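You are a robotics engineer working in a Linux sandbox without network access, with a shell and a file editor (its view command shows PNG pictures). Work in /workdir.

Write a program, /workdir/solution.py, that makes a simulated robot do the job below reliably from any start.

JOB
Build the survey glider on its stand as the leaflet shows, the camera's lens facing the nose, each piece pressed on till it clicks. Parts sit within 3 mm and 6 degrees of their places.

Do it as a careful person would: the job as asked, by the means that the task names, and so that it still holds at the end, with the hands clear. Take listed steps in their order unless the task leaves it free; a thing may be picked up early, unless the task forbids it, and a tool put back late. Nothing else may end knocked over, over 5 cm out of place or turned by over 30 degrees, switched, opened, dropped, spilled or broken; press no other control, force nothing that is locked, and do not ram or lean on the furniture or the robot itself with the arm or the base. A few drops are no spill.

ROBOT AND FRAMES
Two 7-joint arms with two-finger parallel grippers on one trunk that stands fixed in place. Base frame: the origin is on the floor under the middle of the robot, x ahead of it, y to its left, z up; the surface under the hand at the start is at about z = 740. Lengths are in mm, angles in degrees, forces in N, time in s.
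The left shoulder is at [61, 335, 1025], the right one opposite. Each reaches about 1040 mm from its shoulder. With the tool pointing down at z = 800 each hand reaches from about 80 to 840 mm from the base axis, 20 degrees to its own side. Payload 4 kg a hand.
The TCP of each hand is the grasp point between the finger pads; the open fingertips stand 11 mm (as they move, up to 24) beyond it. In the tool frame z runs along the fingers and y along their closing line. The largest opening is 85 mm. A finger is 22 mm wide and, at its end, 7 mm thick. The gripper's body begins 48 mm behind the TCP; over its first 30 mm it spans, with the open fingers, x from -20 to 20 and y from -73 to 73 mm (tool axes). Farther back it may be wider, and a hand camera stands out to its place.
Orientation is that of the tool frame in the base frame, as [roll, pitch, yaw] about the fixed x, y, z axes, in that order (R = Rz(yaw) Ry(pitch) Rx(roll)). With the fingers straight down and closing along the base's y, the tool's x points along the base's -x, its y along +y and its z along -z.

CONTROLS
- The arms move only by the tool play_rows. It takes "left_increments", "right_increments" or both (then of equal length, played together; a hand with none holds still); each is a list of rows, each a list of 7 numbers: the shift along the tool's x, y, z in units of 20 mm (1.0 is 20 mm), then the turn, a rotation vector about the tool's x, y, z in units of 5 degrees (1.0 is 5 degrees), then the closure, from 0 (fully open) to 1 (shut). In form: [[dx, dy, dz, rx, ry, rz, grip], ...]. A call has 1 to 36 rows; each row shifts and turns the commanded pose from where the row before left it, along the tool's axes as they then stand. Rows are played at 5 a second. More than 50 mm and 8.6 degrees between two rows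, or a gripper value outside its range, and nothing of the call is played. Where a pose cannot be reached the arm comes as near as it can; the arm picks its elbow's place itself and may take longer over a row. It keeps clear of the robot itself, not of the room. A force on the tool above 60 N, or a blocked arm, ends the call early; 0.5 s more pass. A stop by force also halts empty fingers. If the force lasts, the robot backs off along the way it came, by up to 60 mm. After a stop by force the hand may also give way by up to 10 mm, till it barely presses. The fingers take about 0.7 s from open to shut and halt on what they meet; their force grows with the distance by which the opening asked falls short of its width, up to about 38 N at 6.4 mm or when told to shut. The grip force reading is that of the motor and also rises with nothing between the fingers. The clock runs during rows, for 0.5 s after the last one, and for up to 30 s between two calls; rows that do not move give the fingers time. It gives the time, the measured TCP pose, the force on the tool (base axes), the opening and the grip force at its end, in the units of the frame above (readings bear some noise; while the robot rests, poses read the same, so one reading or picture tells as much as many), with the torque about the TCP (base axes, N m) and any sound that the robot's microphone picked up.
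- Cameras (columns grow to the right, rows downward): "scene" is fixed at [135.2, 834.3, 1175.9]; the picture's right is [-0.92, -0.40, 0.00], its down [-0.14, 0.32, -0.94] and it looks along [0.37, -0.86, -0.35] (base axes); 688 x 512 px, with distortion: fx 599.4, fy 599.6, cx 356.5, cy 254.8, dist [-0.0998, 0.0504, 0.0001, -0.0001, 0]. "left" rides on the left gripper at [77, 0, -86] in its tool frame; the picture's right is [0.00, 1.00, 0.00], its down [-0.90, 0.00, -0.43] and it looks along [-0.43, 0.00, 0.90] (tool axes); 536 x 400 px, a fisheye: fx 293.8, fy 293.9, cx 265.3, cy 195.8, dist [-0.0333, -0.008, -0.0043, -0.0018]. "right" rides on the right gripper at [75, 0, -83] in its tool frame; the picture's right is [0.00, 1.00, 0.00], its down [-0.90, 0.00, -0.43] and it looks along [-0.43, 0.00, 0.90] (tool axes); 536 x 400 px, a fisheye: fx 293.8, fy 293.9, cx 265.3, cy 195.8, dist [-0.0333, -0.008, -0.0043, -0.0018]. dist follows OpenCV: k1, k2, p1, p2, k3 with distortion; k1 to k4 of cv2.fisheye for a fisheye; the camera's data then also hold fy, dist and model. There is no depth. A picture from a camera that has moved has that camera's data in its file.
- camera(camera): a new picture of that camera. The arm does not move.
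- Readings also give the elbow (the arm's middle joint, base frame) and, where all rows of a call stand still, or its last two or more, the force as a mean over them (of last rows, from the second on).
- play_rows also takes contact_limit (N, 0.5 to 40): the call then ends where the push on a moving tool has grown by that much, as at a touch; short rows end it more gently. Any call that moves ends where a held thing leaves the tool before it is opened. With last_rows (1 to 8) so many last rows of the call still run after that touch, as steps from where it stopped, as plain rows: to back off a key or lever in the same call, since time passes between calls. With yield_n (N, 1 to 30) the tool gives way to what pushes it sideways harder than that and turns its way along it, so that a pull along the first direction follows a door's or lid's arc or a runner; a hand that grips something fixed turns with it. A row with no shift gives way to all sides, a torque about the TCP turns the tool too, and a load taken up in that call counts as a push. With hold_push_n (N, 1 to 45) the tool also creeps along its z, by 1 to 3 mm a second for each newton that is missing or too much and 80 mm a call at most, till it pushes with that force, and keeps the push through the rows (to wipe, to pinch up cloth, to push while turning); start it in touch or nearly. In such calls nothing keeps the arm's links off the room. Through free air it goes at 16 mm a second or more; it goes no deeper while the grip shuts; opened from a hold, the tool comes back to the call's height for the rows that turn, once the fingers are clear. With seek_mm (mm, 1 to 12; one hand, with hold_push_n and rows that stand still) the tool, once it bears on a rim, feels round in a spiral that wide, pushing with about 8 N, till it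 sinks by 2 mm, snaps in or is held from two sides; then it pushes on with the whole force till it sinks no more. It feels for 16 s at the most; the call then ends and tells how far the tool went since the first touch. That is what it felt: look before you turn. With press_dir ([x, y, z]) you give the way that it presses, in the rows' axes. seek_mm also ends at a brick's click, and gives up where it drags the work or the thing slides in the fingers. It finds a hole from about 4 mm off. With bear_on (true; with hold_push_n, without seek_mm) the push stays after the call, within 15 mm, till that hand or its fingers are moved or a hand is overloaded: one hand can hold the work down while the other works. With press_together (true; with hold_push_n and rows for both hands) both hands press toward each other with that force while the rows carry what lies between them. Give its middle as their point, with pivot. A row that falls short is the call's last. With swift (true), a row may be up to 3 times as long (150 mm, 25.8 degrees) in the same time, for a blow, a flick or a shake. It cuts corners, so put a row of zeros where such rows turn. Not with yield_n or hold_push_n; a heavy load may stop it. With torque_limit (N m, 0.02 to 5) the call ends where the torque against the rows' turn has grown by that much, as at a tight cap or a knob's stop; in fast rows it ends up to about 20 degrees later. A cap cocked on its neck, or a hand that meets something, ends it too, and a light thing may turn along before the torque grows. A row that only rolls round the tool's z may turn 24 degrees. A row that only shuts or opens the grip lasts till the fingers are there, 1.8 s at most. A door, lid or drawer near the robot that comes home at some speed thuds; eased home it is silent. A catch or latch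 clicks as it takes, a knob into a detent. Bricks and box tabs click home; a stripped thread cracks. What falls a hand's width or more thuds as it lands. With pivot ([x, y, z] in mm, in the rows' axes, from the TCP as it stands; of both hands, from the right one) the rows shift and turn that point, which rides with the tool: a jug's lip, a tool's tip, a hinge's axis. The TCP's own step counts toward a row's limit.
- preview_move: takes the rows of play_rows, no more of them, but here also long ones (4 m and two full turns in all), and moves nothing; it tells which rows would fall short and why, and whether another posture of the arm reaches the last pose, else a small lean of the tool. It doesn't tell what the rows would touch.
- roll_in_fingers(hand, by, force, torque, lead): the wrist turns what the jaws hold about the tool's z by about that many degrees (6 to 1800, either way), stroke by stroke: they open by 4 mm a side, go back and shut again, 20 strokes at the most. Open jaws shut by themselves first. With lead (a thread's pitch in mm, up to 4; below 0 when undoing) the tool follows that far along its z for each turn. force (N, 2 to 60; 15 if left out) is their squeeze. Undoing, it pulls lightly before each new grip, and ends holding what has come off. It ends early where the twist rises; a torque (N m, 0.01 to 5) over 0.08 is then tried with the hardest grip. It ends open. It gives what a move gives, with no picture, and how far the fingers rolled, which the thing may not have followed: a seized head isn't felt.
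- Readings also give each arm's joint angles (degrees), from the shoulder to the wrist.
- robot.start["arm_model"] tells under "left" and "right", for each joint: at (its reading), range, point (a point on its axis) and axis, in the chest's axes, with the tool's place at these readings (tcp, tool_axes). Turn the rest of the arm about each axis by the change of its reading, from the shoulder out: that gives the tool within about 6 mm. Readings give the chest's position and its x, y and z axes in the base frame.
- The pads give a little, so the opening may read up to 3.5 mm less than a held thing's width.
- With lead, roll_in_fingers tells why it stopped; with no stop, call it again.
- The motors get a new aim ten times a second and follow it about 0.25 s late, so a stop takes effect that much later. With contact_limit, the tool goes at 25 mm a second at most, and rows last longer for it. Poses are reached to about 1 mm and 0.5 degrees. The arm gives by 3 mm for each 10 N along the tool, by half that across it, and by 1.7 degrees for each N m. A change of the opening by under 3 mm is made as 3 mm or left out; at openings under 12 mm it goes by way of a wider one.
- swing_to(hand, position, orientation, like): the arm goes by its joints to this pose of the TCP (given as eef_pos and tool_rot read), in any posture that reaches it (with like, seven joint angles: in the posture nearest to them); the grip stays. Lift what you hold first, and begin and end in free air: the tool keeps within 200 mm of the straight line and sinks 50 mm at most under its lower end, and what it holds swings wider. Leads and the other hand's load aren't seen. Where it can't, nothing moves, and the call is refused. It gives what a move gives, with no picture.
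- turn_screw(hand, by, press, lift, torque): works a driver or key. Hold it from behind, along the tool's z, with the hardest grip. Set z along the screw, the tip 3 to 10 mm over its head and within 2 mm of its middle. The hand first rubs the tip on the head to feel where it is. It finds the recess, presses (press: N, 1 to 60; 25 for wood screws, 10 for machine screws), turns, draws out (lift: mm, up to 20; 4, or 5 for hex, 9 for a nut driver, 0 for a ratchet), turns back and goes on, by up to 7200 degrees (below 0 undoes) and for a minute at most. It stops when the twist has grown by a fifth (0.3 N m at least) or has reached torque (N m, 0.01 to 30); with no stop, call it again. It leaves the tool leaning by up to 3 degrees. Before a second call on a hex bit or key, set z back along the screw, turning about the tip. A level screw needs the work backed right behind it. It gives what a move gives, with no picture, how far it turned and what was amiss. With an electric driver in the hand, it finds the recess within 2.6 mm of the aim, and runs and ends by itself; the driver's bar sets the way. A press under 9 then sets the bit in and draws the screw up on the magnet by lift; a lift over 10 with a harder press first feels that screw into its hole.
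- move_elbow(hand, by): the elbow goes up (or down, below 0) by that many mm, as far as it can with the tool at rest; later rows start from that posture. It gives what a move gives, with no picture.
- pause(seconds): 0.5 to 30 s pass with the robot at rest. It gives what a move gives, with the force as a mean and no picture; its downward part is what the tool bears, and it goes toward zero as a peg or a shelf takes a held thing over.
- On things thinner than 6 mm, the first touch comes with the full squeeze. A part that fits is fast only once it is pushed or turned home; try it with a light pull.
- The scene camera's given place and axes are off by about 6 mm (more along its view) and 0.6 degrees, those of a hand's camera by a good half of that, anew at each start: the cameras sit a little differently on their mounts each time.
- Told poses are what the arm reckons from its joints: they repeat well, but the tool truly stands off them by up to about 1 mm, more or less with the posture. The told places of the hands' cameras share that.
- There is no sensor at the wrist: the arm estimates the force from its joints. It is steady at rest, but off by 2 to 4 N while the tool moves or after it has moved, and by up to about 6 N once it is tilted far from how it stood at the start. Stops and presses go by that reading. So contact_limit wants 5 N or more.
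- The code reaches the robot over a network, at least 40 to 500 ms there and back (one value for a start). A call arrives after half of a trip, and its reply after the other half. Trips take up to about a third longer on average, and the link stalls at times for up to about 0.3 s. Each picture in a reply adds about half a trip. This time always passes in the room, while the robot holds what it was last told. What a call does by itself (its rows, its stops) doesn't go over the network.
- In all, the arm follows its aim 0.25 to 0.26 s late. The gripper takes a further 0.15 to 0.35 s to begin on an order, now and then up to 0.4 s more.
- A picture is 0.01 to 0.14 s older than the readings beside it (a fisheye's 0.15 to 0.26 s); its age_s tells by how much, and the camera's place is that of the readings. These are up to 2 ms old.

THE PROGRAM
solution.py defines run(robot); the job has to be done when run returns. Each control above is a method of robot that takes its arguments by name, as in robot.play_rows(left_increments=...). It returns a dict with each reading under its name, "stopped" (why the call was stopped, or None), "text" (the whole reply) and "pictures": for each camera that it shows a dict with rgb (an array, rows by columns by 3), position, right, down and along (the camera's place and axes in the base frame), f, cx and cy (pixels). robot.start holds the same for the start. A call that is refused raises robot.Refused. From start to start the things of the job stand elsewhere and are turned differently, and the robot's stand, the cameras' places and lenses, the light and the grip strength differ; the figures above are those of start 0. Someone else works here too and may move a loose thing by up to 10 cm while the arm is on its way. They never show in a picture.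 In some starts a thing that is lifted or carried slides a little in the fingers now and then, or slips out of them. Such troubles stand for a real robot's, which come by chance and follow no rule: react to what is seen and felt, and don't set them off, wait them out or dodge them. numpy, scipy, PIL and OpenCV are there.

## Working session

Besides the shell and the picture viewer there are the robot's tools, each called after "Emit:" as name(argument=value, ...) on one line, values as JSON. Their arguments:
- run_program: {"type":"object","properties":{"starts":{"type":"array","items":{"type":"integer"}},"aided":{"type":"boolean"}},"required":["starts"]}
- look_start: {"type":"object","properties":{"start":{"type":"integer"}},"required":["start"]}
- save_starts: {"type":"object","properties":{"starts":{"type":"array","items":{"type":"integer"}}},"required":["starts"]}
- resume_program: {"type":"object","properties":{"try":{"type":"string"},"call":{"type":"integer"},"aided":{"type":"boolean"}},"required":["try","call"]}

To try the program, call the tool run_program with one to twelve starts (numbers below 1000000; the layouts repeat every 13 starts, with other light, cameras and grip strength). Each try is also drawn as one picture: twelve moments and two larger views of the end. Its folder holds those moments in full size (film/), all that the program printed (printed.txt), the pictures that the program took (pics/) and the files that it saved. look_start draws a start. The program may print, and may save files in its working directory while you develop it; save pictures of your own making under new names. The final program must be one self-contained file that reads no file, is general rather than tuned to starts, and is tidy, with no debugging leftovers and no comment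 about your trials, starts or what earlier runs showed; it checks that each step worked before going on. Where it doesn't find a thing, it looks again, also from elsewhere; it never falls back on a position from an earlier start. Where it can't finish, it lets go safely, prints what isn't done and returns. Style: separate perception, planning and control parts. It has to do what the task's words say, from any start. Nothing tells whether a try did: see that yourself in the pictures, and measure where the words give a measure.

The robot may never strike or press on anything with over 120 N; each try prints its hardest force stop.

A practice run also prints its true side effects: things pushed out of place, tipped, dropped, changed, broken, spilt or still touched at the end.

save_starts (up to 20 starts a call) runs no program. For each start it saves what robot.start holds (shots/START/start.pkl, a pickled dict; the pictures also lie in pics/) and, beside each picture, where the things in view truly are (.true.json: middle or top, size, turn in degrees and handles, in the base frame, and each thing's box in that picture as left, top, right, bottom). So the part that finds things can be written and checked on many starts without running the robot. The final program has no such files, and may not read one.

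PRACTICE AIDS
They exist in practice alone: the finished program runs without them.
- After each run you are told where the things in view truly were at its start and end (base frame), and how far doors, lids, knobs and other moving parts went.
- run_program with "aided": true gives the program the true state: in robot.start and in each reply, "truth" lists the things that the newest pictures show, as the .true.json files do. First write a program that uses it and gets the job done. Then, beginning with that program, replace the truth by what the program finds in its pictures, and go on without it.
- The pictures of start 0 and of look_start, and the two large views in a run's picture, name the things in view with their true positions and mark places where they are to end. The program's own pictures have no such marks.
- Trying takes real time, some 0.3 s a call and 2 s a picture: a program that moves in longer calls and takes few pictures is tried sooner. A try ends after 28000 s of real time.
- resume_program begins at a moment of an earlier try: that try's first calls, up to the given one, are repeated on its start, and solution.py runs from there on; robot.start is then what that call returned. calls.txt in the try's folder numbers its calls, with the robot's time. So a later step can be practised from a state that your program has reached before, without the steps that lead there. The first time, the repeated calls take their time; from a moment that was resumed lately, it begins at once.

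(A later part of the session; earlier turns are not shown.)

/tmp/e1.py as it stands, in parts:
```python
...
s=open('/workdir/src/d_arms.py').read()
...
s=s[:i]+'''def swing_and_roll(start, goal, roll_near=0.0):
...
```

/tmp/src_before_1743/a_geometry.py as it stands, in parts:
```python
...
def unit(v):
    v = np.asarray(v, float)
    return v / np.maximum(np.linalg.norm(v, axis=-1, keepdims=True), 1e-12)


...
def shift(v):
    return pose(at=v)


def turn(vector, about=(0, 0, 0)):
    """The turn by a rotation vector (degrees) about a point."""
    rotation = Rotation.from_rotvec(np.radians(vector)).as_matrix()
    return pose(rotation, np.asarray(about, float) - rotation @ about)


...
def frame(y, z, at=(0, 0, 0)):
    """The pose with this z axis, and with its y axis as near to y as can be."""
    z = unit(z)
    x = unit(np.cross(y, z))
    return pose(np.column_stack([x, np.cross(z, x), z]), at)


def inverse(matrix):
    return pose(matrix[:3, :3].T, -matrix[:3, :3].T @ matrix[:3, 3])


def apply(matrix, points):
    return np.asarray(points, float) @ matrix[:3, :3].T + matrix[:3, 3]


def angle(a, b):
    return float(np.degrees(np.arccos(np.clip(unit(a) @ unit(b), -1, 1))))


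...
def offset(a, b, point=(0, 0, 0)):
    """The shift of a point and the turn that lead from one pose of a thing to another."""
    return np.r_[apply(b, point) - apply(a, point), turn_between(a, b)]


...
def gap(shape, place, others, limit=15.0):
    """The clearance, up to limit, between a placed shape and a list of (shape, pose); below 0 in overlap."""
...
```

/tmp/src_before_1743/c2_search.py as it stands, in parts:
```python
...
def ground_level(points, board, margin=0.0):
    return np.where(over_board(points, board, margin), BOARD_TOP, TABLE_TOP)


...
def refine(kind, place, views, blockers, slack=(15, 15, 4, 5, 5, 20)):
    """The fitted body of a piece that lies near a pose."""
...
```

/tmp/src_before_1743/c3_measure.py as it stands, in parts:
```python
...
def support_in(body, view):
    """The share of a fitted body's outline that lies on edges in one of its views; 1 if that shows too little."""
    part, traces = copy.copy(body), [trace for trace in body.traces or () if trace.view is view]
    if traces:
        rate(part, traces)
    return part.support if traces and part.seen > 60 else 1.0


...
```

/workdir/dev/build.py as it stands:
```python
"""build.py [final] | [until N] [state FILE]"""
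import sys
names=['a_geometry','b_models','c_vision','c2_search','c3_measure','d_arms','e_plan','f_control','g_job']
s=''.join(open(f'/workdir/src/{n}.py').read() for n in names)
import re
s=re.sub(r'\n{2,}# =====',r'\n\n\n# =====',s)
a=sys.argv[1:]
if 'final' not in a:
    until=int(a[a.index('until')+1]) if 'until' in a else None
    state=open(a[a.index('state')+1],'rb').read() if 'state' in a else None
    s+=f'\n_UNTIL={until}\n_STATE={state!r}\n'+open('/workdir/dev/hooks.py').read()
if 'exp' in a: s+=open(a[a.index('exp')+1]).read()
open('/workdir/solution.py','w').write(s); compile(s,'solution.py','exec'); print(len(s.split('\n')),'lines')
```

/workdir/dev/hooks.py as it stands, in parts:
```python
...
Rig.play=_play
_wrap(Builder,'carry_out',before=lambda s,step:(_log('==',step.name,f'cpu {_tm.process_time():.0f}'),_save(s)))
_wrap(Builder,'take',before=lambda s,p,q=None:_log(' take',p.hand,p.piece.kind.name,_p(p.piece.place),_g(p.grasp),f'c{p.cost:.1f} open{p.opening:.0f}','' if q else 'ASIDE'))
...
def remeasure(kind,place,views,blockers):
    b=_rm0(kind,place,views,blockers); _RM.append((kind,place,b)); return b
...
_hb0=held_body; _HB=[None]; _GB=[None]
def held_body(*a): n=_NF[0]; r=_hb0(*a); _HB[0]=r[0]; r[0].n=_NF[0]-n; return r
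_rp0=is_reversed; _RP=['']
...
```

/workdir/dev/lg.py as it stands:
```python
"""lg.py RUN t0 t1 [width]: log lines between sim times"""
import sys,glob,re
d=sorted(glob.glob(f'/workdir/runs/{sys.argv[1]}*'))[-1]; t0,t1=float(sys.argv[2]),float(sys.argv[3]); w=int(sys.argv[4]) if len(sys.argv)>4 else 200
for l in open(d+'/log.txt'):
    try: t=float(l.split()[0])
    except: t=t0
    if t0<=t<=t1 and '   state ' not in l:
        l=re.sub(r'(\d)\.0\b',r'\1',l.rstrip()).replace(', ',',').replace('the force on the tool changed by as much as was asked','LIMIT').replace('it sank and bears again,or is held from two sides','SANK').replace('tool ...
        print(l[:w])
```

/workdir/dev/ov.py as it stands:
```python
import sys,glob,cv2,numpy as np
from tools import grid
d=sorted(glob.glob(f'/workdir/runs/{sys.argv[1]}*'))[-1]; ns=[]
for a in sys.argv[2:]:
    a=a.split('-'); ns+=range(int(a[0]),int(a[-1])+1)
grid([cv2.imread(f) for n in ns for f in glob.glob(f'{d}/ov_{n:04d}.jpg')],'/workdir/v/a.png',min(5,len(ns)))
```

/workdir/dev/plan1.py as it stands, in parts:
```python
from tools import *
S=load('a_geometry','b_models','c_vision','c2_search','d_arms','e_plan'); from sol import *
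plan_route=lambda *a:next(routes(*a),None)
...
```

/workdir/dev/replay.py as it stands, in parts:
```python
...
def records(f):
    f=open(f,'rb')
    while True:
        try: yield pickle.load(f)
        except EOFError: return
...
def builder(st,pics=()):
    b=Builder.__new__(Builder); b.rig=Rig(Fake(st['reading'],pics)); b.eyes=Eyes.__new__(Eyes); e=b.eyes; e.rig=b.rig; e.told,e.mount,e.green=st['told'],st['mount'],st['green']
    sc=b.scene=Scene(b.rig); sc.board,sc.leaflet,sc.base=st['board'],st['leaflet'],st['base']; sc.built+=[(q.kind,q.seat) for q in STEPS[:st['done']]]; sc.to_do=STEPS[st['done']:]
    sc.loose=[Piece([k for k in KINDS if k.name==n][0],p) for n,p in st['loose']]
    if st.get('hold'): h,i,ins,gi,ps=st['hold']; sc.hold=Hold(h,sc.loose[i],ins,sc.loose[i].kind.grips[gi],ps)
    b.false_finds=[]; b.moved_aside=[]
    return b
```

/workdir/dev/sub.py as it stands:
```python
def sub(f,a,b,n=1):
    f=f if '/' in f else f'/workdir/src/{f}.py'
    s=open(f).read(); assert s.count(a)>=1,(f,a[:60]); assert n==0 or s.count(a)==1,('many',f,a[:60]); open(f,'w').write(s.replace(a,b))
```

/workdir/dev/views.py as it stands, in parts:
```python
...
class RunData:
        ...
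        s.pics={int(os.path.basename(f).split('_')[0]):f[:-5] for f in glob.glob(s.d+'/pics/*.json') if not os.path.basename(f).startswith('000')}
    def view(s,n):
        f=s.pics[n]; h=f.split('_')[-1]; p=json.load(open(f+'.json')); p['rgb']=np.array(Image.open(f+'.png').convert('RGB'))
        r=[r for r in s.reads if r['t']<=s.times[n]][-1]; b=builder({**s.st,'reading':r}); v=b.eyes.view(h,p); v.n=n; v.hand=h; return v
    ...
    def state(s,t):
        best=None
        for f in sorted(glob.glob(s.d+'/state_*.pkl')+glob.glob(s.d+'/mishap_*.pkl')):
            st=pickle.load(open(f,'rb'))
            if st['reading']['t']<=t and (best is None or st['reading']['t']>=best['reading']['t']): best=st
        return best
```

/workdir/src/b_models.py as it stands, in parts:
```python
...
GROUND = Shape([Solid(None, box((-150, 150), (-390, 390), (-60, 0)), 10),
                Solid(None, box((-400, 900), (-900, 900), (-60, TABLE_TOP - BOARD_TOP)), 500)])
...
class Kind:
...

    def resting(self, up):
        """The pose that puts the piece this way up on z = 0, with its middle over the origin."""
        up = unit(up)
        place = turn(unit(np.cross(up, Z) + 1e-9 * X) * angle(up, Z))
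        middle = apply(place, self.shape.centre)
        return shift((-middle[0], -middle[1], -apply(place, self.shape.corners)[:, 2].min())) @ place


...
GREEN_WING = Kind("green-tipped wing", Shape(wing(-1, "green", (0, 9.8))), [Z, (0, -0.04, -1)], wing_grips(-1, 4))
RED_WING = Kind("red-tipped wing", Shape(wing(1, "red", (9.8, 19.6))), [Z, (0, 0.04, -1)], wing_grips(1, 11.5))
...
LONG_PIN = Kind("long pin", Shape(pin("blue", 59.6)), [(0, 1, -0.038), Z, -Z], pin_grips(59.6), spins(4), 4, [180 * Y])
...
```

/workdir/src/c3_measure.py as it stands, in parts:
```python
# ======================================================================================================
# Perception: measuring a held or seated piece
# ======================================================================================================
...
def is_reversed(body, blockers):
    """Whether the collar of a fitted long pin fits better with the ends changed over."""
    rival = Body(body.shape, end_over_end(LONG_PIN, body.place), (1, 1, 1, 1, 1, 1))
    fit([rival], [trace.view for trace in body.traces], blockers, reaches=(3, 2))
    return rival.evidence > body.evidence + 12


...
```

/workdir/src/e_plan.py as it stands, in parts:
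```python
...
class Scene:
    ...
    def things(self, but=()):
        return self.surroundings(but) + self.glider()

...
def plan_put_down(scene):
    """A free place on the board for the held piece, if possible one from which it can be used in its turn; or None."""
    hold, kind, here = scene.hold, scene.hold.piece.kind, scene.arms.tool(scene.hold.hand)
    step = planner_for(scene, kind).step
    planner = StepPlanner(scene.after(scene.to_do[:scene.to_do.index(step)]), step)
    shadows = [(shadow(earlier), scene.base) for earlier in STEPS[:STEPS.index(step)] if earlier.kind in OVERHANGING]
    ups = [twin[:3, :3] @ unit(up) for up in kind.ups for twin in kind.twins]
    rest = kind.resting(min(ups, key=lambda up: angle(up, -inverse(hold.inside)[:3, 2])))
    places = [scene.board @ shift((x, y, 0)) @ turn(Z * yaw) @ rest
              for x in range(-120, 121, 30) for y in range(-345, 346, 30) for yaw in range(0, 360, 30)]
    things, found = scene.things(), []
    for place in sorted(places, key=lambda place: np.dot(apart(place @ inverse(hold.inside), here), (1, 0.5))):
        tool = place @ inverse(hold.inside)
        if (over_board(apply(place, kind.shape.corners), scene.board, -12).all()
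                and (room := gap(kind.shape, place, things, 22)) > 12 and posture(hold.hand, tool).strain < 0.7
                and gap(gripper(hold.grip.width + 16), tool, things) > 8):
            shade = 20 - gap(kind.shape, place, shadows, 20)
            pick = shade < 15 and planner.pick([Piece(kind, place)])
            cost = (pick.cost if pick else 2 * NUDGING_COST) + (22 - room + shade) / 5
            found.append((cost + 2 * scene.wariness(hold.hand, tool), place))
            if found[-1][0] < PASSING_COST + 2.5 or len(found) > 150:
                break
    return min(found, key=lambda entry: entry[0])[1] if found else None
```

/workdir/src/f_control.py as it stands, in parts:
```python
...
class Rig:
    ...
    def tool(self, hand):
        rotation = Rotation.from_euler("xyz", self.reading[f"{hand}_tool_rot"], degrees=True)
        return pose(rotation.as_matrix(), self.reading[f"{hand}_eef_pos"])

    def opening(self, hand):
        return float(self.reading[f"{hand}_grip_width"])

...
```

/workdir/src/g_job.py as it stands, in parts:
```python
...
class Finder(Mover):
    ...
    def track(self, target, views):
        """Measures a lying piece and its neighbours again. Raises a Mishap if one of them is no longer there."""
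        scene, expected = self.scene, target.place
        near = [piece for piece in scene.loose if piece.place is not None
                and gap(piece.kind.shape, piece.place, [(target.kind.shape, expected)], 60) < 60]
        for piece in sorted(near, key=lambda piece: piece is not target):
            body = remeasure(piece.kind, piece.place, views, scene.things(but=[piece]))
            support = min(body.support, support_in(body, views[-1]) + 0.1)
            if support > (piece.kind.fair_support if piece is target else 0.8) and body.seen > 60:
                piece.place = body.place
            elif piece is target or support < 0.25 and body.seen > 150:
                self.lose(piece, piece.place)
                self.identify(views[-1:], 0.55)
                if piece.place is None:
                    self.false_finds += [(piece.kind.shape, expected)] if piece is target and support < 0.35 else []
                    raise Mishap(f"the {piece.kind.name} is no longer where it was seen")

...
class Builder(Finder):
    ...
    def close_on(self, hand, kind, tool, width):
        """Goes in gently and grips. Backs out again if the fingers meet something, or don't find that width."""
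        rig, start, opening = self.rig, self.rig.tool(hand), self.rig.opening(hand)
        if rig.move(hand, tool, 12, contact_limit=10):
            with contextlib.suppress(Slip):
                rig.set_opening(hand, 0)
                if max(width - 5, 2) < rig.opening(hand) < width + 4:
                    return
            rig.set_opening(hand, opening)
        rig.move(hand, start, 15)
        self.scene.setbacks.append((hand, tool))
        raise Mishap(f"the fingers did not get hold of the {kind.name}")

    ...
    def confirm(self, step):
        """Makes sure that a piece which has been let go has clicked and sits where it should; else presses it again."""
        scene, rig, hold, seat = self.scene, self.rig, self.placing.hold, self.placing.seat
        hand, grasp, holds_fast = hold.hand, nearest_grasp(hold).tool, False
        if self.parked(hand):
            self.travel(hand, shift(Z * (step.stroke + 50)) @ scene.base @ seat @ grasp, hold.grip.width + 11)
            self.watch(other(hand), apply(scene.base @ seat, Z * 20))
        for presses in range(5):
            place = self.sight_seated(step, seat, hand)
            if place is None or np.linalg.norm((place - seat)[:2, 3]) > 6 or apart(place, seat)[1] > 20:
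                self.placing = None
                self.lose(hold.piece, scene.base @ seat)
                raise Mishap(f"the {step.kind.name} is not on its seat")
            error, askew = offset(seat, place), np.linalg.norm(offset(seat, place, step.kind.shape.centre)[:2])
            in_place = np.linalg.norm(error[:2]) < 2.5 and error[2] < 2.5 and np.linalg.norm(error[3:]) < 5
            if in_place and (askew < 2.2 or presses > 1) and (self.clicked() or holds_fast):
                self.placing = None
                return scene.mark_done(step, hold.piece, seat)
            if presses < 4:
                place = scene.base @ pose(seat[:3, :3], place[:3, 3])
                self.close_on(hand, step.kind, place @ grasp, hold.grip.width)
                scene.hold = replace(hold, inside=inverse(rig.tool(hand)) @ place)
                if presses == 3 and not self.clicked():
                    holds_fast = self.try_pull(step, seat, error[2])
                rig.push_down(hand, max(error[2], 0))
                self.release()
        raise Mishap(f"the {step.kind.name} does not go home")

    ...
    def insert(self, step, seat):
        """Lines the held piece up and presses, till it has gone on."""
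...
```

```bash
cd /workdir && python3 dev/lg.py 020_start36 195 262 200; echo; python3 dev/lg.py 020_start31 418 500 170; grep -n "can't" runs/020_start31/printed.txt;  python3 dev/lg.py 020_start31 640 760 170 | grep -v held#
```

```text
 203 elbow {'hand': 'right','by': 42.27969761481859} [-44.8,25.7,-60.2,84.4,22.3,82.6,74.2]
 207.4 track#29 long pin 0.94/0.94 d[-0.1,0.8,-0.7] a2
 209.4 track#31 long pin 0.92/0.92 d[-0.1,-0.1,-0] a1
 213.7 closed left 11.5 for 11.8
 215.3 held#32 l [0.65] n4 [2.7,0.2,-2.4] [-0,1.2,1.1]
 215.3 hand_over [428.7,-279.5,827.7] (0,0,24)Y lean0 c1.2
 229.5 EXC sight_held Mishap("the long pin doesn't sit in the fingers as it should")
 229.5 held#34 rl [0.82,0.49] n11 [-42.9,-0.6,1.1] [4.2,0.2,179] flip15
 235 put_down
 241 move left [392.3,-194.5,772.4] off [2.1 0.4] dj 32 [58,59,3,61,-6,62,-53] stopped in row 6 (left hand): LIMIT
 244.1 take right long pin [339.7,-194,756.6] (0,-4.5,5)X lean0 c2.7 open28
 253.7 swing left True
 257.4 elbow {'hand': 'right','by': 46.82379914710259} [-8.1,32.1,-52.7,120.2,33.8,46.2,114.4]
 258.9 track#35 long pin 0.97/0.97 d[-1.7,-1.2,1.8] a180 | tailplane 0.95/0.95 d[-0.4,0.9,-1.3] a1 | short pin 0.73/0.73 d[2.6,-0.9,-2] a2

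 418.8 held#76 lr [0.39,0.66] n11 [-0.1,-0,0.5] [-0.5,-1,-0.3] G0.83 d[-0.1,-0.2,0.3] @[81.4,0.9,68.4] tilt178.8 yaw90.4
 425.4 PRESS 35 3 moved [ 0.9 -1. -26.6] F [1.5,-0.2,1.4] w 11.9 ['the left went: [0,-1.5,-13.3]','heard: snap'] SANK
 429.4 seated#78 0.61 0.79 [-0.1,-0.9,5] [-0.1,-0.2,-0]
 429.4 == short pin in hole 6 cpu 189
 429.4 take right short pin [573.6,-454.9,742.9] (0,-4.5,1)X lean-10 c4 open28
 437.6 not found short pin
 437.6 track#79 short pin 0.11/0.11 d[-1.8,0.1,0.2] a2 | short pin 0.38/0.38 d[-0.1,0.1,-0.1] a0
 437.6 EXC take Mishap('the short pin is no longer where it was seen')
 442.1 search ['short pin']
 446 found short pin [316.4,-403.5,754.4] [0. 1. 0.02]
 446 take right short pin [316.4,-403.5,754.4] (0,-4.5,1)X lean-10 c3.9 open28
 449.9 track#80 short pin 0.80/0.80 d[1.3,-1.1,0.4] a10 | tailplane 0.00/1.00 d[0,0,0] a0
 452.3 track#82 short pin 0.78/0.79 d[0.2,-0.1,0.2] a2 | tailplane 0.00/1.00 d[0,0,0] a0
 456.7 closed right 11.9 for 11.8
 458.2 held#83 r [0.92] n1 [-1.4,0.1,2.3] [0,0.8,0.3]
 458.2 hand_over [470.1,-312.7,833.1] (0,0,24)Y lean0 c0.5
 464.4 elbow {'hand': 'right','by': 71.99039775034885} [-48.3,45.9,-35.3,104,-16.6,51,121.8]
 475 held#85 lr [0.83,0.84] n1 [0.2,-0,-0.7] [0.1,1.2,-0.7]
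 488.4 held#87 lr [0.79,0.81] n1 [0.8,0,-0.9] [0.1,-0,0.1]
 493.9 closed left 11.5 for 11.8
 498.1 held#89 lr [0.59,0.79] n11 [1.3,0.2,-0.4] [0.3,-1,-0.2]
 498.1 seat left [476.5,-60.5,798.3]
10:red-tipped wing: the fingers can't get at the red-tipped wing
 683.6 PRESS 35 3 moved [ 1.6 0.1 -44.5] F [0,-0.7,2.5] w 38.5 ['the left went: [0.8,-0.1,-1.1]','heard: snap'] SANK
 688.6 seated#115 0.67 0.79 [0.2,0.3,0.1] [-0.2,-0,0.1]
 688.6 == red-tipped wing cpu 281
 688.6 take right red-tipped wing [549.5,-168,751.3] (0,5,11.5)X lean0 c0.4 open55
 697.9 track#116 red-tipped wing 0.81/0.81 d[-0.6,-5.6,-4.3] a4 | tailplane 0.67/1.00 d[0.3,-2.5,0.2] a2
 700.9 found red-tipped wing [647.5,-238.4,750.9] [-0.01 -0.02 1. ]
 700.9 track#118 red-tipped wing 0.42/0.04 d[0.3,3.4,0.9] a1 | red-tipped wing 0.99/0.99 d[-0.2,-2.8,0.2] a0 | tailplane 0.75/1.00 d[-1.1,-2.1,-0.2] a1
 707.1 search ['red-tipped wing']
 713.5 found red-tipped wing [537.6,-233.4,753.7] [ 0.01 -0.02 1. ]
 713.5 take right red-tipped wing [537.6,-233.4,753.7] (0,5,11.5)X lean0 c0.2 open55
 718.5 track#119 red-tipped wing 0.77/0.77 d[0.4,-2.8,-4.6] a2 | tailplane 0.65/0.65 d[-2.3,-5.1,0.2] a3
 721 track#121 red-tipped wing 0.72/0.67 d[0.4,3.5,1.4] a1 | tailplane 0.65/1.00 d[-2.3,-5.1,0.2] a3
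 723.8 track#123 red-tipped wing 0.67/0.67 d[0.1,-0,-0] a0 | tailplane 0.00/1.00 d[0,0,0] a0
 729.4 closed right 38.5 for 38.6
 731.3 seat right [426.6,-60.7,818]
 739.3 watch left [515.7,32,914.9] eye [200,115,93] setbacks 0
 758.5 PRESS 35 3 moved [ 0.1 0.6 -35.4] F [-0.2,0,-0.4] w 38.5 ['the right went: [0.2,0.4,-1.7]','heard: snap'] SANK
```

```bash
cd /workdir && cat runs/01[5-9]_*/log.txt runs/020_*/log.txt | grep -o "flip-\?[0-9]*" | sed 's/flip//' | sort -n | tr '\n' ' '; python3 dev/ov.py 020_start36 30-34
```

```text
-91 -88 -86 -84 -81 -81 -77 -76 -75 -71 -71 -70 -69 -69 -68 -67 -67 -66 -65 -65 -65 -64 -63 -63 -63 -63 -62 -61 -59 -58 -58 -57 -57 -56 -55 -55 -55 -54 -54 -52 -52 -50 -48 -47 -46 -45 -44 -44 -43 -42 -42 -41 -41 -41 -41 -40 -39 -38 -37 -37 -37 -36 -36 -35 -35 -35 -34 -34 -34 -34 -34 -34 -33 -33 -33 -33 -33 -32 -32 -32 -32 -31 -31 -31 -30 -30 -30 -30 -30 -30 -30 -30 -29 -29 -29 -28 -28 -28 -28 -28 -27 -27 -27 -27 -26 -26 -25 -25 -24 -24 -23 -23 -23 -23 -22 -21 -21 -20 -20 -20 -20 -19 -19 -19 -19 -18 -18 -18 -16 -16 -15 -12 -11 -10 -10 -9 -9 -8 -8 -7 -7 -6 -6 -6 -6 -5 -4 -3 -2 -2 -2 -2 -2 -1 -1 -0 0 0 1 1 1 3 3 3 7 7 8 9 11 11 11 11 12 15 18 19 
```

View /workdir/v/a.png

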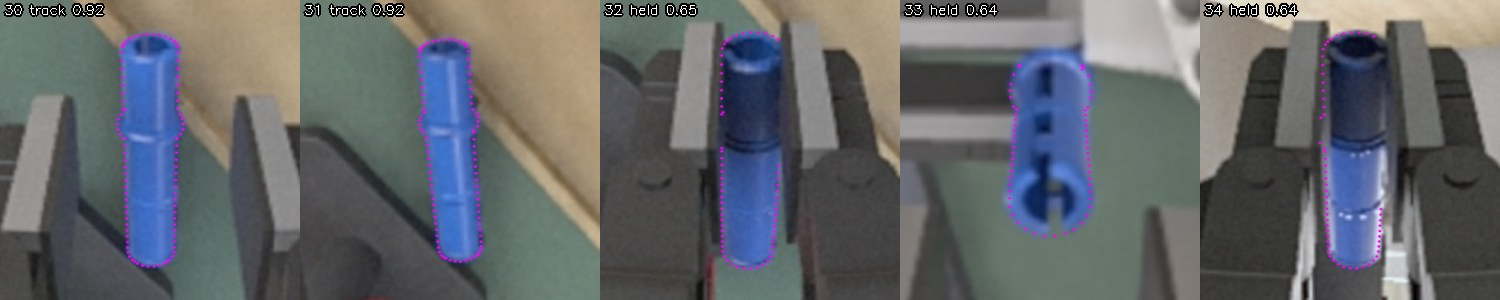

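```bash
cd /workdir/dev && cat > hover.py <<'EOF'
import sys
from replay import *
rows=[]
for p in sys.argv[1:]:
  for d in sorted(glob.glob(f'/workdir/runs/{p}*')):
    recs=[(r[0],r[2],r[3],pickle.loads(r[4])) for r in records(d+'/sights.pkl')]; out=[]
    for i,(n,a,k,st) in enumerate(recs):
        if n=='sight_held' and len(a)==1 and i+2<len(recs):
            b=builder(st); H=b.scene.hold; T=shift(-30*Z)@b.rig.tool(H.hand); sh=H.piece.kind.shape
            def hov(ins): return apply(T@ins,sh.centre)[2]-apply(H.piece.kind.resting(min([t[:3,:3]@unit(u) for u in H.piece.kind.ups for t in H.piece.kind.twins],key=lambda u:angle(u,(T@ins)[2,:3]))),sh.centre)[2]-ground_level(apply(T@ins,sh.centre),b.scene.board)
            st2=recs[i+2][3]
            if st2['hold'] and st2['hold'][0]==H.hand and st2['hold'][1]==st['hold'][1] and H.piece.kind not in(GREEN_WING,RED_WING):
                out.append((hov(H.inside),hov(st2['hold'][2]),H.hand=='left'))
    o=np.array(out); rows+=out
    print(os.path.basename(d),len(o),'before',o[:,0].mean().round(1),o[:,0].std().round(1),'after',o[:,1].mean().round(1),o[:,1].std().round(1),'L/R',o[o[:,2]>0,1].mean().round(1),o[o[:,2]==0,1].mean().round(1))
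r=np.array(rows); r=r[(abs(r[:,:2])<7).all(1)]; print(r.mean(0),r.std(0),np.corrcoef(r[:,0],r[:,0]-r[:,1])[0,1])
EOF
python3 hover.py 019 020 2>&1 | grep -v -i warn
```

```text
019_start10 6 before -0.5 1.0 after 4.0 4.9 L/R 5.6 2.3
019_start11 6 before -0.3 0.6 after -0.2 1.5 L/R -1.1 1.7
019_start12 10 before 0.7 1.3 after 0.7 2.4 L/R -0.5 1.3
019_start5 10 before -1.7 1.9 after -1.2 2.4 L/R -2.3 -0.2
019_start6 2 before -0.8 0.0 after -0.7 1.3 L/R -2.1 0.6
019_start7 7 before -0.3 0.8 after 0.3 0.9 L/R 0.1 0.7
019_start8 8 before -0.8 1.5 after 0.3 1.4 L/R 0.3 0.3
019_start9 9 before -0.5 1.0 after -0.0 1.1 L/R -0.3 0.4
020_start14 7 before -0.4 0.8 after -0.4 1.6 L/R -0.7 -0.2
020_start26 7 before -0.2 1.1 after 0.8 2.7 L/R -0.5 1.8
020_start28 3 before -0.0 0.3 after -1.6 0.4 L/R -1.9 -1.1
020_start29 7 before -1.2 1.2 after -0.6 1.5 L/R -0.5 -0.7
020_start30 10 before -0.3 1.2 after 0.8 3.7 L/R 1.1 0.5
020_start31 9 before -0.4 0.9 after -0.1 1.1 L/R -0.4 0.2
020_start32 3 before 0.7 0.8 after 1.9 0.9 L/R 1.8 2.0
020_start33 8 before 0.0 1.1 after -0.5 2.2 L/R -1.2 -0.0
020_start34 8 before -0.4 1.2 after -0.4 1.3 L/R -0.4 -0.4
020_start35 8 before -0.6 0.9 after 0.5 1.3 L/R -0.1 1.1
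020_start36 3 before -0.3 0.1 after 0.4 0.7 L/R 0.4 0.4
020_start37 8 before -1.1 1.8 after -1.1 2.2 L/R -0.9 -1.3
[-0.3991152  -0.01345726  0.47058824] [1.2188955  1.79054342 0.4991342 ] 0.5318165315154736
```

```bash
cd /workdir && cat dev/sub.py && python3 - <<'EOF'
import sys; sys.path.insert(0,'dev')
from sub import sub
sub('b_models','''    def resting(self, up):''','''    def way_up(self, direction):
        """Of the ways up that it can lie, the one nearest to a direction in its own frame."""
        ups = [twin[:3, :3] @ unit(up) for up in self.ups for twin in self.twins]
        return min(ups, key=lambda up: angle(up, direction))

    def resting(self, up):''')
sub('e_plan','''    ups = [twin[:3, :3] @ unit(up) for up in kind.ups for twin in kind.twins]
    rest = kind.resting(min(ups, key=lambda up: angle(up, -inverse(hold.inside)[:3, 2])))
''','''    rest = kind.resting(kind.way_up(-inverse(hold.inside)[:3, 2]))
''')
sub('c3_measure','''def held_body(''','''def brought_to_rest(kind, body, view, board, things):
    """A lying piece's pose, laid flat if it nearly is and moved along the line of sight till it rests on something.

    The fitted pose stays as it is if the picture speaks against that.
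    """
    middle, up = apply(body.place, kind.shape.centre), body.place[:3, :3] @ kind.way_up(body.place[2, :3])
    place = turn(unit(np.cross(up, Z)) * angle(up, Z), middle) @ body.place if angle(up, Z) < 7 else body.place
    hover = min(gap(kind.shape, place, [(GROUND, board)]), max(gap(kind.shape, place, things), 0))
    sight = unit(middle - view.eye)
    rested = refine(kind, shift(sight * hover / -sight[2]) @ place, [view], things, (5, 5, 0.05, 0.1, 0.1, 10))
    return rested.place if rested.support > support_in(body, view) - 0.08 else body.place


def held_body(''')
sub('c3_measure','body.evidence + 12','body.evidence + 25')
sub('c3_measure','# Perception: measuring a held or seated piece','# Perception: measuring a lying, held or seated piece')
sub('g_job','''            body = remeasure(piece.kind, piece.place, views, scene.things(but=[piece]))
''','''            things = scene.things(but=[piece])
            body = remeasure(piece.kind, piece.place, views, things)
''')
sub('g_job','''                piece.place = body.place
            elif piece is target''','''                piece.place = brought_to_rest(piece.kind, body, views[-1], scene.board, things)
            elif piece is target''')
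sub('g_job','if max(width - 5, 2) < rig.opening(hand) < width + 4:','if 0.94 * width < rig.opening(hand) < width + 4:')
sub('g_job','''            error, askew = offset(seat, place), np.linalg.norm(offset(seat, place, step.kind.shape.centre)[:2])
            in_place = np.linalg.norm(error[:2]) < 2.5 and''','''            error = offset(seat, place)
            askew = np.linalg.norm((offset(seat, place, step.kind.shape.centre) - error)[:2])
            in_place = np.linalg.norm(error[:2]) < 4.5 and''')
EOF
cat > dev/rest1.py <<'EOF'
import sys
from views import *
import sol
for p in sys.argv[1:]:
    R=RunData(p)
    for r in records(R.d+'/sights.pkl'):
        if r[0]=='sight_held' and len(r[2])==1:
            st=pickle.loads(r[4]); b=builder(st); sc=b.scene; H=sc.hold; t=st['reading']['t']; kind=H.piece.kind
            ns=[n for n in sorted(R.pics) if R.times[n]<t-.05][-2:]; vs=[R.view(n) for n in ns]
            place=shift(-30*Z)@b.rig.tool(H.hand)@H.inside
            body=remeasure(kind,place,vs,sc.things()); got=[]
            rf=sol.refine
            def spy(*a): got.append(rf(*a)); return got[-1]
            sol.refine=spy; q=brought_to_rest(kind,body,vs[-1],sc.board,sc.things()); sol.refine=rf
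            print(p[-2:],f'{t:5.0f} {kind.name[:10]:10} {support_in(body,vs[-1]):.2f} -> {got[0].support:.2f}','KEEP' if q is body.place else '    ',offset(body.place,got[0].place,kind.shape.centre).round(1))
EOF
cd dev; python3 rest1.py 020_start26 020_start33 020_start30 2>&1 | cut -c1-120
```

```text
def sub(f,a,b,n=1):
    f=f if '/' in f else f'/workdir/src/{f}.py'
    s=open(f).read(); assert s.count(a)>=1,(f,a[:60]); assert n==0 or s.count(a)==1,('many',f,a[:60]); open(f,'w').write(s.replace(a,b))
Traceback (most recent call last):
  File "/workdir/dev/rest1.py", line 9, in <module>
    ns=[n for n in sorted(R.pics) if R.times[n]<t-.05][-2:]; vs=[R.view(n) for n in ns]
                                     ~~~~~~~^^^
KeyError: 583
```

```bash
cd /workdir/dev; sed -i 's/if R.times\[n\]<t-.05/if R.times.get(n,1e9)<t-.05/' rest1.py; python3 rest1.py 020_start26 020_start33 020_start30 2>&1 | cut -c1-120
```

```text
26    71 beam       0.97 -> 0.98      [-0.4  0.2 -1.5 -0.2 -0.5 -0.1]
26   126 long pin   1.00 -> 0.00 KEEP [-0.2 -0.2 -0.5 -0.9 -2.1  0. ]
26   198 long pin   1.00 -> 0.00 KEEP [ 0.3  0.1  0.7 -2.2 -0.   0. ]
26   262 long pin   1.00 -> 0.00 KEEP [ 2.4  0.8  1.6 -1.9  1.2 -0. ]
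26   338 long pin   1.00 -> 0.00 KEEP [-0.  -0.  -0.1 -1.6 -1.3 -0. ]
26   360 long pin   1.00 -> 0.00 KEEP [ 0.4  0.4  0.4  1.2 -0.3 -0. ]
26   429 short pin  0.90 -> 0.82 KEEP [-2.6 -6.8  2.2 -1.9  0.1 -5.4]
26   493 short pin  1.00 -> 0.15 KEEP [-2.3  0.5 -0.5  2.1 -4.5 -1.9]
26   565 camera pod 1.00 -> 0.00 KEEP [-0.3  2.7 -1.  -0.9  0.5  0. ]
26   592 green-tipp 0.83 -> 0.67 KEEP [ 0.1 -0.2  0.1 -4.6 -0.1 -1.4]
26   650 red-tipped 1.00 -> 0.00 KEEP [-2.4  4.2  1.8  0.1  1.4 -0. ]
26   769 wing clamp 1.00 -> 0.95      [-0.1  3.3 -1.8 -0.7 -2.4 -2.2]
26   839 tailplane  0.77 -> 0.74      [-0.8 -3.5 -2.4 -0.1  1.6 -0.4]
26  1060 fin        1.00 -> 0.01 KEEP [ 0.   0.4 -0.2 -0.  -1.3 -0. ]
26  1145 canopy     1.00 -> 0.00 KEEP [-1.1 -0.2  2.6  2.2  0.7  0. ]
26  1241 camera pod 1.00 -> 0.00 KEEP [-0.9 -0.  -0.9 -0.2  0.3  0. ]
33    61 beam       0.74 -> 0.75      [-0.2 -0.2 -1.3 -0.1  0.1 -0. ]
33   120 long pin   1.00 -> 0.00 KEEP [ 0.4 -0.3  0.6 -0.1 -0.8 -0. ]
33   184 long pin   1.00 -> 0.00 KEEP [-0.2  0.   0.9  0.3  0.5  0. ]
33   245 long pin   1.00 -> 0.00 KEEP [-1.   0.4 -1.5  1.7  3.9  0. ]
33   334 long pin   1.00 -> 0.91 KEEP [ 1.2  1.1  1.1 -0.  -0.   0.2]
33   362 long pin   0.00 -> 0.00      [-0.3 -0.6  1.4  1.4 -0.4 -0. ]
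33   425 short pin  1.00 -> 0.00 KEEP [ 1.  -1.3  1.8 -0.6  0.4  0. ]
33   492 short pin  1.00 -> 0.86 KEEP [ 1.1  0.6  1.   1.3 -0.2 -0.1]
33   557 camera pod 1.00 -> 0.00 KEEP [-0.7  5.4 -1.2 -0.9 -2.  -0. ]
33   584 canopy     1.00 -> 0.95      [-0.4  2.3 -0.3  2.4 -2.9 -0.5]
33   611 green-tipp 1.00 -> 0.75 KEEP [ 0.2  1.2  0.1 -0.4  0.   0. ]
33   723 red-tipped 1.00 -> 0.00 KEEP [-0.8  5.   1.7  0.7  1.7  0. ]
33   772 wing clamp 1.00 -> 0.94      [-0.9  1.4 -0.4  0.3  1.4  1.1]
33   838 tailplane  1.00 -> 0.00 KEEP [-0.8 -1.7 -0.6 -1.7  0.3  0. ]
33  1002 fin        1.00 -> 0.00 KEEP [-0.6 -0.2  2.1  0.2  1.3  0. ]
33  1067 fin        0.00 -> 0.00      [-0.1 -0.2 -0.1  0.6  0.1 -0. ]
33  1140 canopy     1.00 -> 0.00 KEEP [-1.5  2.8 -1.9 -0.   0.7 -0. ]
33  1207 camera pod 1.00 -> 0.00 KEEP [ 0.   2.2 -0.5 -0.7 -0.4  0. ]
30    61 beam       0.96 -> 0.96      [-0.3  0.2 -1.4 -0.5 -0.3 -0. ]
30   112 long pin   1.00 -> 0.00 KEEP [-0.3 -0.7 -0.5 -0.7 -0.2  0. ]
30   166 long pin   1.00 -> 0.02 KEEP [-0.5 -0.2 -0.4 -0.4 -1.4  0.1]
30   224 long pin   0.80 -> 0.77      [ 1.2 -1.8  0.8 -0.   0.  -0.5]
30   251 long pin   0.00 -> 0.00      [ 2.1  1.2 -1.6  0.6  0.9  0.1]
30   303 long pin   0.42 -> 0.61      [-3.4 -1.8 -1.5 -0.   1.3  5.4]
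30   322 long pin   1.00 -> 0.00 KEEP [ 0.7  0.1  0.9  1.3 -2.1  0. ]
30   381 short pin  0.73 -> 0.93      [ 0.6 -0.7 -0.1 -0.6 -1.1 -2.4]
30   445 short pin  0.11 -> 0.12      [0.7 0.5 0.4 0.4 2.3 1.7]
30   465 short pin  1.00 -> 0.00 KEEP [ 1.5  1.4  1.3  1.3  0.3 -0. ]
30   523 fin        1.00 -> 0.00 KEEP [ 0.3 -1.9  1.  -0.3 -0.7  0. ]
30   556 green-tipp 0.69 -> 0.67      [ 1.2  5.7 -0.8 -0.8  0.3 -0.2]
30   607 red-tipped 1.00 -> 0.00 KEEP [-0.4  3.9  1.3 -0.3  1.7  0. ]
30   716 wing clamp 1.00 -> 0.98      [-3.4  5.  -2.   1.1  1.3  2.6]
30   769 tailplane  1.00 -> 0.11 KEEP [-0.2  4.1  2.2 -5.4  1.4  4.5]
30   927 fin        1.00 -> 0.65 KEEP [ 2.4 -0.   0.2  0.2  0.4 -1.9]
30  1039 canopy     0.96 -> 0.97      [ 0.1 -0.1  0.2 -0.4  0.7  0.5]
30  1126 camera pod 1.00 -> 0.00 KEEP [-0.3  0.3 -0.3 -0.2 -0.2 -0. ]
```

```bash
cd /workdir; grep -c camera runs/020_start26/calls.txt; ls runs/020_start26/pics/*.png | wc -l; awk '$2>=108 && $2<=128' runs/020_start26/calls.txt; ls runs/020_start26/pics/*.png | sed -n 18,34p | xargs -n1 basename | tr '\n' ' '; python3 dev/lg.py 020_start26 108 128 140
```

```text
180
183
51 110.6 s play_rows
52 111.1 s preview_move
53 116.2 s play_rows
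54 116.6 s camera
55 117.2 s preview_move
56 118.9 s play_rows
57 119.3 s camera
58 122.1 s play_rows
59 124.0 s play_rows
60 125.9 s play_rows
61 126.2 s camera
62 127.0 s preview_move
053_right.png 061_left.png 062_right.png 069_right.png 073_right.png 078_right.png 084_left.png 085_right.png 091_left.png 092_right.png 099_left.png 100_right.png 103_left.png 104_right.png 111_left.png 112_right.png 118_right.png  116.2 track#11 long pin 0.94/0.94 d[-0.1,-0.1,-0.7] a2 | tailplane 0.86/0.86 d[0.6,0.2,2.5] a2 | short pin 0.86/0.86 d[-0.1,-0.5,1.6] a2 | 
 118.9 track#13 long pin 0.89/0.85 d[0.5,0.3,0.8] a1 | tailplane 0.81/0.76 d[-0.7,-1.3,-1.7] a1 | short pin 0.86/0.89 d[0.2,0,-0.3] a2 | sho
 124 closed right 11.6 for 11.8
 125.9 held#14 r [0.72] n1 [-0.6,0.3,0.2] [-0.2,0.3,-0.1]
 125.9 hand_over [449.8,-144.2,822.6] (0,0,24)Y lean0 c0.3
```

```bash
cd /workdir/dev; python3 - <<'EOF'
from sub import sub
sub('/workdir/dev/views.py','''    def view(s,n):''','''        cams=[int(l.split()[0]) for l in open(s.d+'/calls.txt') if 'camera' in l and l.split()[0].isdigit()]; s.pics=dict(zip(cams,[s.pics[n] for n in sorted(s.pics)]))
    def view(s,n):''')
EOF
python3 rest1.py 020_start26 020_start33 020_start30 2>&1 | cut -c1-120
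```

```text
26    71 beam       0.87 -> 0.85      [ 0.  -0.1 -0.8 -0.4  0.3  0. ]
26   126 long pin   0.85 -> 0.84      [ 0.3  0.3  0.2 -0.9 -2.7 -0. ]
26   198 long pin   0.78 -> 0.77      [ 0.3  0.1  0.2 -2.3 -0.3  0. ]
26   262 long pin   0.89 -> 0.79 KEEP [ 0.5  0.4  2.  -2.1  0.7  0.1]
26   338 long pin   0.88 -> 0.87      [ 0.2  0.3  0.6 -1.3 -0.5  0. ]
26   360 long pin   0.87 -> 0.87      [ 0.2  0.4  0.3  1.4 -0.2 -0.1]
26   429 short pin  0.88 -> 0.87      [ 0.2 -0.2  0.5 -2.4  2.7  0.2]
26   493 short pin  0.78 -> 0.76      [ 0.6  0.4  0.3  1.8 -4.2  0.1]
26   565 camera pod 0.95 -> 0.94      [ 0.3  0.4 -0.9 -0.8  0.5  0. ]
26   592 green-tipp 0.78 -> 0.84      [ 0.7  0.3 -0.5  0.9 -0.2 -0. ]
26   650 red-tipped 0.72 -> 0.74      [ 0.4 -0.5  1.3  0.3  1.8  0.1]
26   769 wing clamp 0.89 -> 0.87      [ 0.1 -0.2  0.4  0.3 -0.2 -0. ]
26   839 tailplane  0.87 -> 0.85      [-0.3  0.2 -0.6 -0.4 -0.3  0.1]
26  1060 fin        0.94 -> 0.94      [ 0.1  0.2 -0.4 -0.4 -1.3 -0.1]
26  1145 canopy     0.93 -> 0.93      [ 0.1  0.1  0.1 -0.9  0.9 -0.2]
26  1241 camera pod 0.94 -> 0.92      [ 0.4  0.7 -0.9 -0.2  0.2  0.1]
33    61 beam       0.87 -> 0.88      [-0.7 -0.  -1.  -0.5  0.5  0. ]
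33   120 long pin   0.89 -> 0.90      [-0.5 -0.1  0.7 -0.5 -0.1  0.2]
33   184 long pin   0.87 -> 0.89      [ 0.1  0.2  0.4  0.2 -1.1  0.1]
33   245 long pin   0.90 -> 0.89      [-0.4  0.2 -0.8 -1.   1.   0.1]
33   334 long pin   0.89 -> 0.87      [ 0.6 -0.   0.9 -1.8  6.3  2.2]
33   362 long pin   0.94 -> 0.94      [-0.1  0.8  1.4  1.4 -1.1 -0.1]
33   425 short pin  0.84 -> 0.79      [ 0.3  0.5  1.4 -0.7  1.6  0.1]
33   492 short pin  0.87 -> 0.86      [ 0.8 -0.   0.9  0.8 -0.2 -0.1]
33   557 camera pod 0.85 -> 0.83      [-0.6 -0.7 -1.5 -0.6 -2.   0.5]
33   584 canopy     0.91 -> 0.90      [-1.  -0.4 -0.4  2.8 -6.2 -1.3]
33   611 green-tipp 0.74 -> 0.72      [ 0.  -0.3  0.8 -0.1  0.  -0. ]
33   723 red-tipped 0.68 -> 0.62      [ 0.9  0.2  2.   0.6  1.7 -0. ]
33   772 wing clamp 0.83 -> 0.84      [ 0.  -0.  -0.1  0.   1.1 -0.3]
33   838 tailplane  0.94 -> 0.94      [ 0.1  0.3 -0.1 -1.6  0.1  0. ]
33  1002 fin        0.96 -> 0.95      [-0.1  0.  -0.9  2.8  0.9 -0.2]
33  1067 fin        0.88 -> 0.88      [0.4 0.4 0.5 0.4 0.3 0.2]
33  1140 canopy     0.87 -> 0.81      [ 1.1  0.5 -2.3 -0.4  1.1  0.4]
33  1207 camera pod 0.86 -> 0.85      [ 0.1  0.3 -0.3 -0.8 -0.4  0.5]
30    61 beam       0.89 -> 0.89      [-0.  -0.3 -0.6 -1.4  0.2  0. ]
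30   112 long pin   0.92 -> 0.93      [-0.1 -0.5 -1.  -0.8 -0.3  0.2]
30   166 long pin   0.88 -> 0.86      [-0.1 -0.2 -0.6 -0.7 -1.6 -0.1]
30   224 long pin   0.82 -> 0.85      [-0.8  0.1 -1.  -0.  -0.   0.1]
30   251 long pin   0.90 -> 0.89      [-0.5  0.  -1.1  0.7  0.6  0.1]
30   303 long pin   0.89 -> 0.85      [-1.4  0.3 -2.1 -1.5  1.1  1. ]
30   322 long pin   0.93 -> 0.93      [-0.1  0.5  0.9  1.1 -2.8 -0.2]
30   381 short pin  0.83 -> 0.79      [ 0.1  0.5  1.5  2.2 -1.4 -0.1]
30   445 short pin  0.84 -> 0.81      [ 0.7 -0.1  1.5 -1.1 -1.2  0.1]
30   465 short pin  0.81 -> 0.80      [ 0.3  0.6  1.1  1.3 -0.6 -0.2]
30   523 fin        0.96 -> 0.93      [ 0.5  0.1  1.1 -0.3 -0.5  0.2]
30   556 green-tipp 0.74 -> 0.71      [ 0.1 -0.5  0.7 -0.3  0.3 -0. ]
30   607 red-tipped 0.69 -> 0.70      [ 0.6 -0.3  0.8 -0.2  1.7 -0. ]
30   716 wing clamp 0.95 -> 0.95      [ 0.6  0.   1.2  0.1 -0.   0.1]
30   769 tailplane  0.76 -> 0.73      [-0.5 -0.  -0.9 -0.4 -0.5  0.2]
30   927 fin        0.95 -> 0.95      [ 0.   0.1  0.2 -0.2  0.5 -0. ]
30  1039 canopy     0.87 -> 0.90      [ 0.3 -0.2  0.8 -0.3  0.5  0.3]
30  1126 camera pod 0.93 -> 0.92      [-0.2  0.1 -0.3 -1.3 -1.8 -0.1]
```

```bash
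cd /workdir/dev; cat > rest2.py <<'EOF'
from views import *
import sol
R=RunData('020_start28'); st=R.state(304); b=builder(st); sc=b.scene
pc=[p for p in sc.loose if p.kind is LONG_PIN][0]; kind=pc.kind; print(pc.place.round(2))
ns=[n for n in sorted(R.pics) if 310<R.times[n]<316]; V=[R.view(n) for n in ns]; place=pc.place; things=sc.things(but=[pc])
rf=sol.refine
for rest in (0,1):
  place=pc.place
  for i in range(3):
    vs=V[max(0,i-1):i+1]; body=remeasure(kind,place,vs,things); got=[]
    def spy(*a): got.append(rf(*a)); return got[-1]
    sol.refine=spy; q=brought_to_rest(kind,body,vs[-1],sc.board,things); sol.refine=rf
    print(f'{support_in(body,vs[-1]):.2f} -> {got[0].support:.2f}','KEEP' if q is body.place else '    ',offset(body.place,got[0].place,kind.shape.centre).round(1),'ends',apply(body.place,[(0,0,0),(0,0,59.6)]).round(1).tolist(),'gaps',round(gap(kind.shape,body.place,[(GROUND,sc.board)]),1),round(gap(kind.shape,body.place,things),1))
    place=q if rest else body.place
print(sc.base.round(2))
EOF
python3 rest2.py
```

```text
[[ 9.6000e-01  1.0000e-02  2.9000e-01  5.6833e+02]
 [ 2.9000e-01 -4.0000e-02 -9.6000e-01 -1.9090e+01]
 [ 0.0000e+00  1.0000e+00 -4.0000e-02  7.6271e+02]
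 [ 0.0000e+00  0.0000e+00  0.0000e+00  1.0000e+00]]
0.91 -> 0.85      [ 0.2  2.  -4.6  0.   0.  -0.3] ends [[582.3, -83.3, 760.9], [570.5, -25.8, 771.4]] gaps 6.7 4.6
0.80 -> 0.78      [-0.   1.2 -1.6  0.  -0.  -0.3] ends [[583.9, -81.1, 755.6], [570.8, -25.3, 771.8]] gaps 1.6 2.7
0.93 -> 0.81 KEEP [-0.5  2.8 -3.1  0.   0.   0.2] ends [[584.2, -82.9, 757.0], [571.7, -27.4, 774.8]] gaps 3.1 4.8
0.91 -> 0.85      [ 0.2  2.  -4.6  0.   0.  -0.3] ends [[582.3, -83.3, 760.9], [570.5, -25.8, 771.4]] gaps 6.7 4.6
0.74 -> 0.76      [ 0.2  0.3 -0.3 -0.  -0.  -0. ] ends [[583.6, -80.2, 754.4], [570.7, -24.1, 769.6]] gaps 0.3 1.1
0.93 -> 0.82 KEEP [-0.5  2.7 -2.9  0.   0.   0.2] ends [[584.1, -82.7, 756.9], [571.6, -27.2, 774.7]] gaps 2.9 4.7
[[ 1.0000e+00  0.0000e+00  0.0000e+00  6.5704e+02]
 [-0.0000e+00  1.0000e+00 -1.0000e-02 -8.2700e+00]
 [-0.0000e+00  1.0000e-02  1.0000e+00  7.9793e+02]
 [ 0.0000e+00  0.0000e+00  0.0000e+00  1.0000e+00]]
```

```bash
cd /workdir && python3 - <<'EOF'
import sys; sys.path.insert(0,'dev')
from sub import sub
sub('c3_measure','''    middle, up = apply(body.place, kind.shape.centre), body.place[:3, :3] @ kind.way_up(body.place[2, :3])
    place = turn(unit(np.cross(up, Z)) * angle(up, Z), middle) @ body.place if angle(up, Z) < 7 else body.place
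    hover = min(gap(kind.shape, place, [(GROUND, board)]), max(gap(kind.shape, place, things), 0))
    sight = unit(middle - view.eye)
    rested = refine(kind, shift(sight * hover / -sight[2]) @ place, [view], things, (5, 5, 0.05, 0.1, 0.1, 10))
    return rested.place if rested.support > support_in(body, view) - 0.08 else body.place
''','''    middle, up = apply(body.place, kind.shape.centre), body.place[:3, :3] @ kind.way_up(body.place[2, :3])
    sight = unit(middle - view.eye)

    def lowered(place, supports):
        hover = min(gap(kind.shape, place, [(GROUND, board)]), max(gap(kind.shape, place, supports), 0))
        return shift(sight * hover / -sight[2]) @ place

    place = lowered(turn(unit(np.cross(up, Z)) * angle(up, Z), middle) @ body.place, [])
    if angle(up, Z) > 7 or gap(kind.shape, place, things) < -1:
        place = lowered(body.place, things)
    rested = refine(kind, place, [view], things, (5, 5, 0.05, 0.1, 0.1, 10))
    return rested.place if rested.support > support_in(body, view) - 0.18 else body.place
''')
sub('/workdir/dev/hooks.py',"f'cpu {_tm.process_time():.0f}')","f'cpu {_tm.process_time():.0f}',f'mem {__import__(\"resource\").getrusage(0).ru_maxrss//1000}')")
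EOF
cd dev; python3 rest2.py | sed -n 5,10p; cd ..; python3 dev/build.py
```

```text
0.91 -> 0.85      [ 0.2  2.  -4.6  0.   0.  -0.3] ends [[582.3, -83.3, 760.9], [570.5, -25.8, 771.4]] gaps 6.7 4.6
0.80 -> 0.78      [-0.   1.2 -1.6  0.  -0.  -0.3] ends [[583.9, -81.1, 755.6], [570.8, -25.3, 771.8]] gaps 1.6 2.7
0.93 -> 0.81      [-0.5  2.8 -3.1  0.   0.   0.2] ends [[584.2, -82.9, 757.0], [571.7, -27.4, 774.8]] gaps 3.1 4.8
0.91 -> 0.85      [ 0.2  2.  -4.6  0.   0.  -0.3] ends [[582.3, -83.3, 760.9], [570.5, -25.8, 771.4]] gaps 6.7 4.6
0.74 -> 0.76      [ 0.2  0.3 -0.3 -0.  -0.  -0. ] ends [[583.6, -80.2, 754.4], [570.7, -24.1, 769.6]] gaps 0.3 1.1
0.93 -> 0.82      [-0.5  2.7 -2.9  0.   0.   0.2] ends [[584.1, -82.7, 756.9], [571.6, -27.2, 774.7]] gaps 2.9 4.7
2450 lines
```

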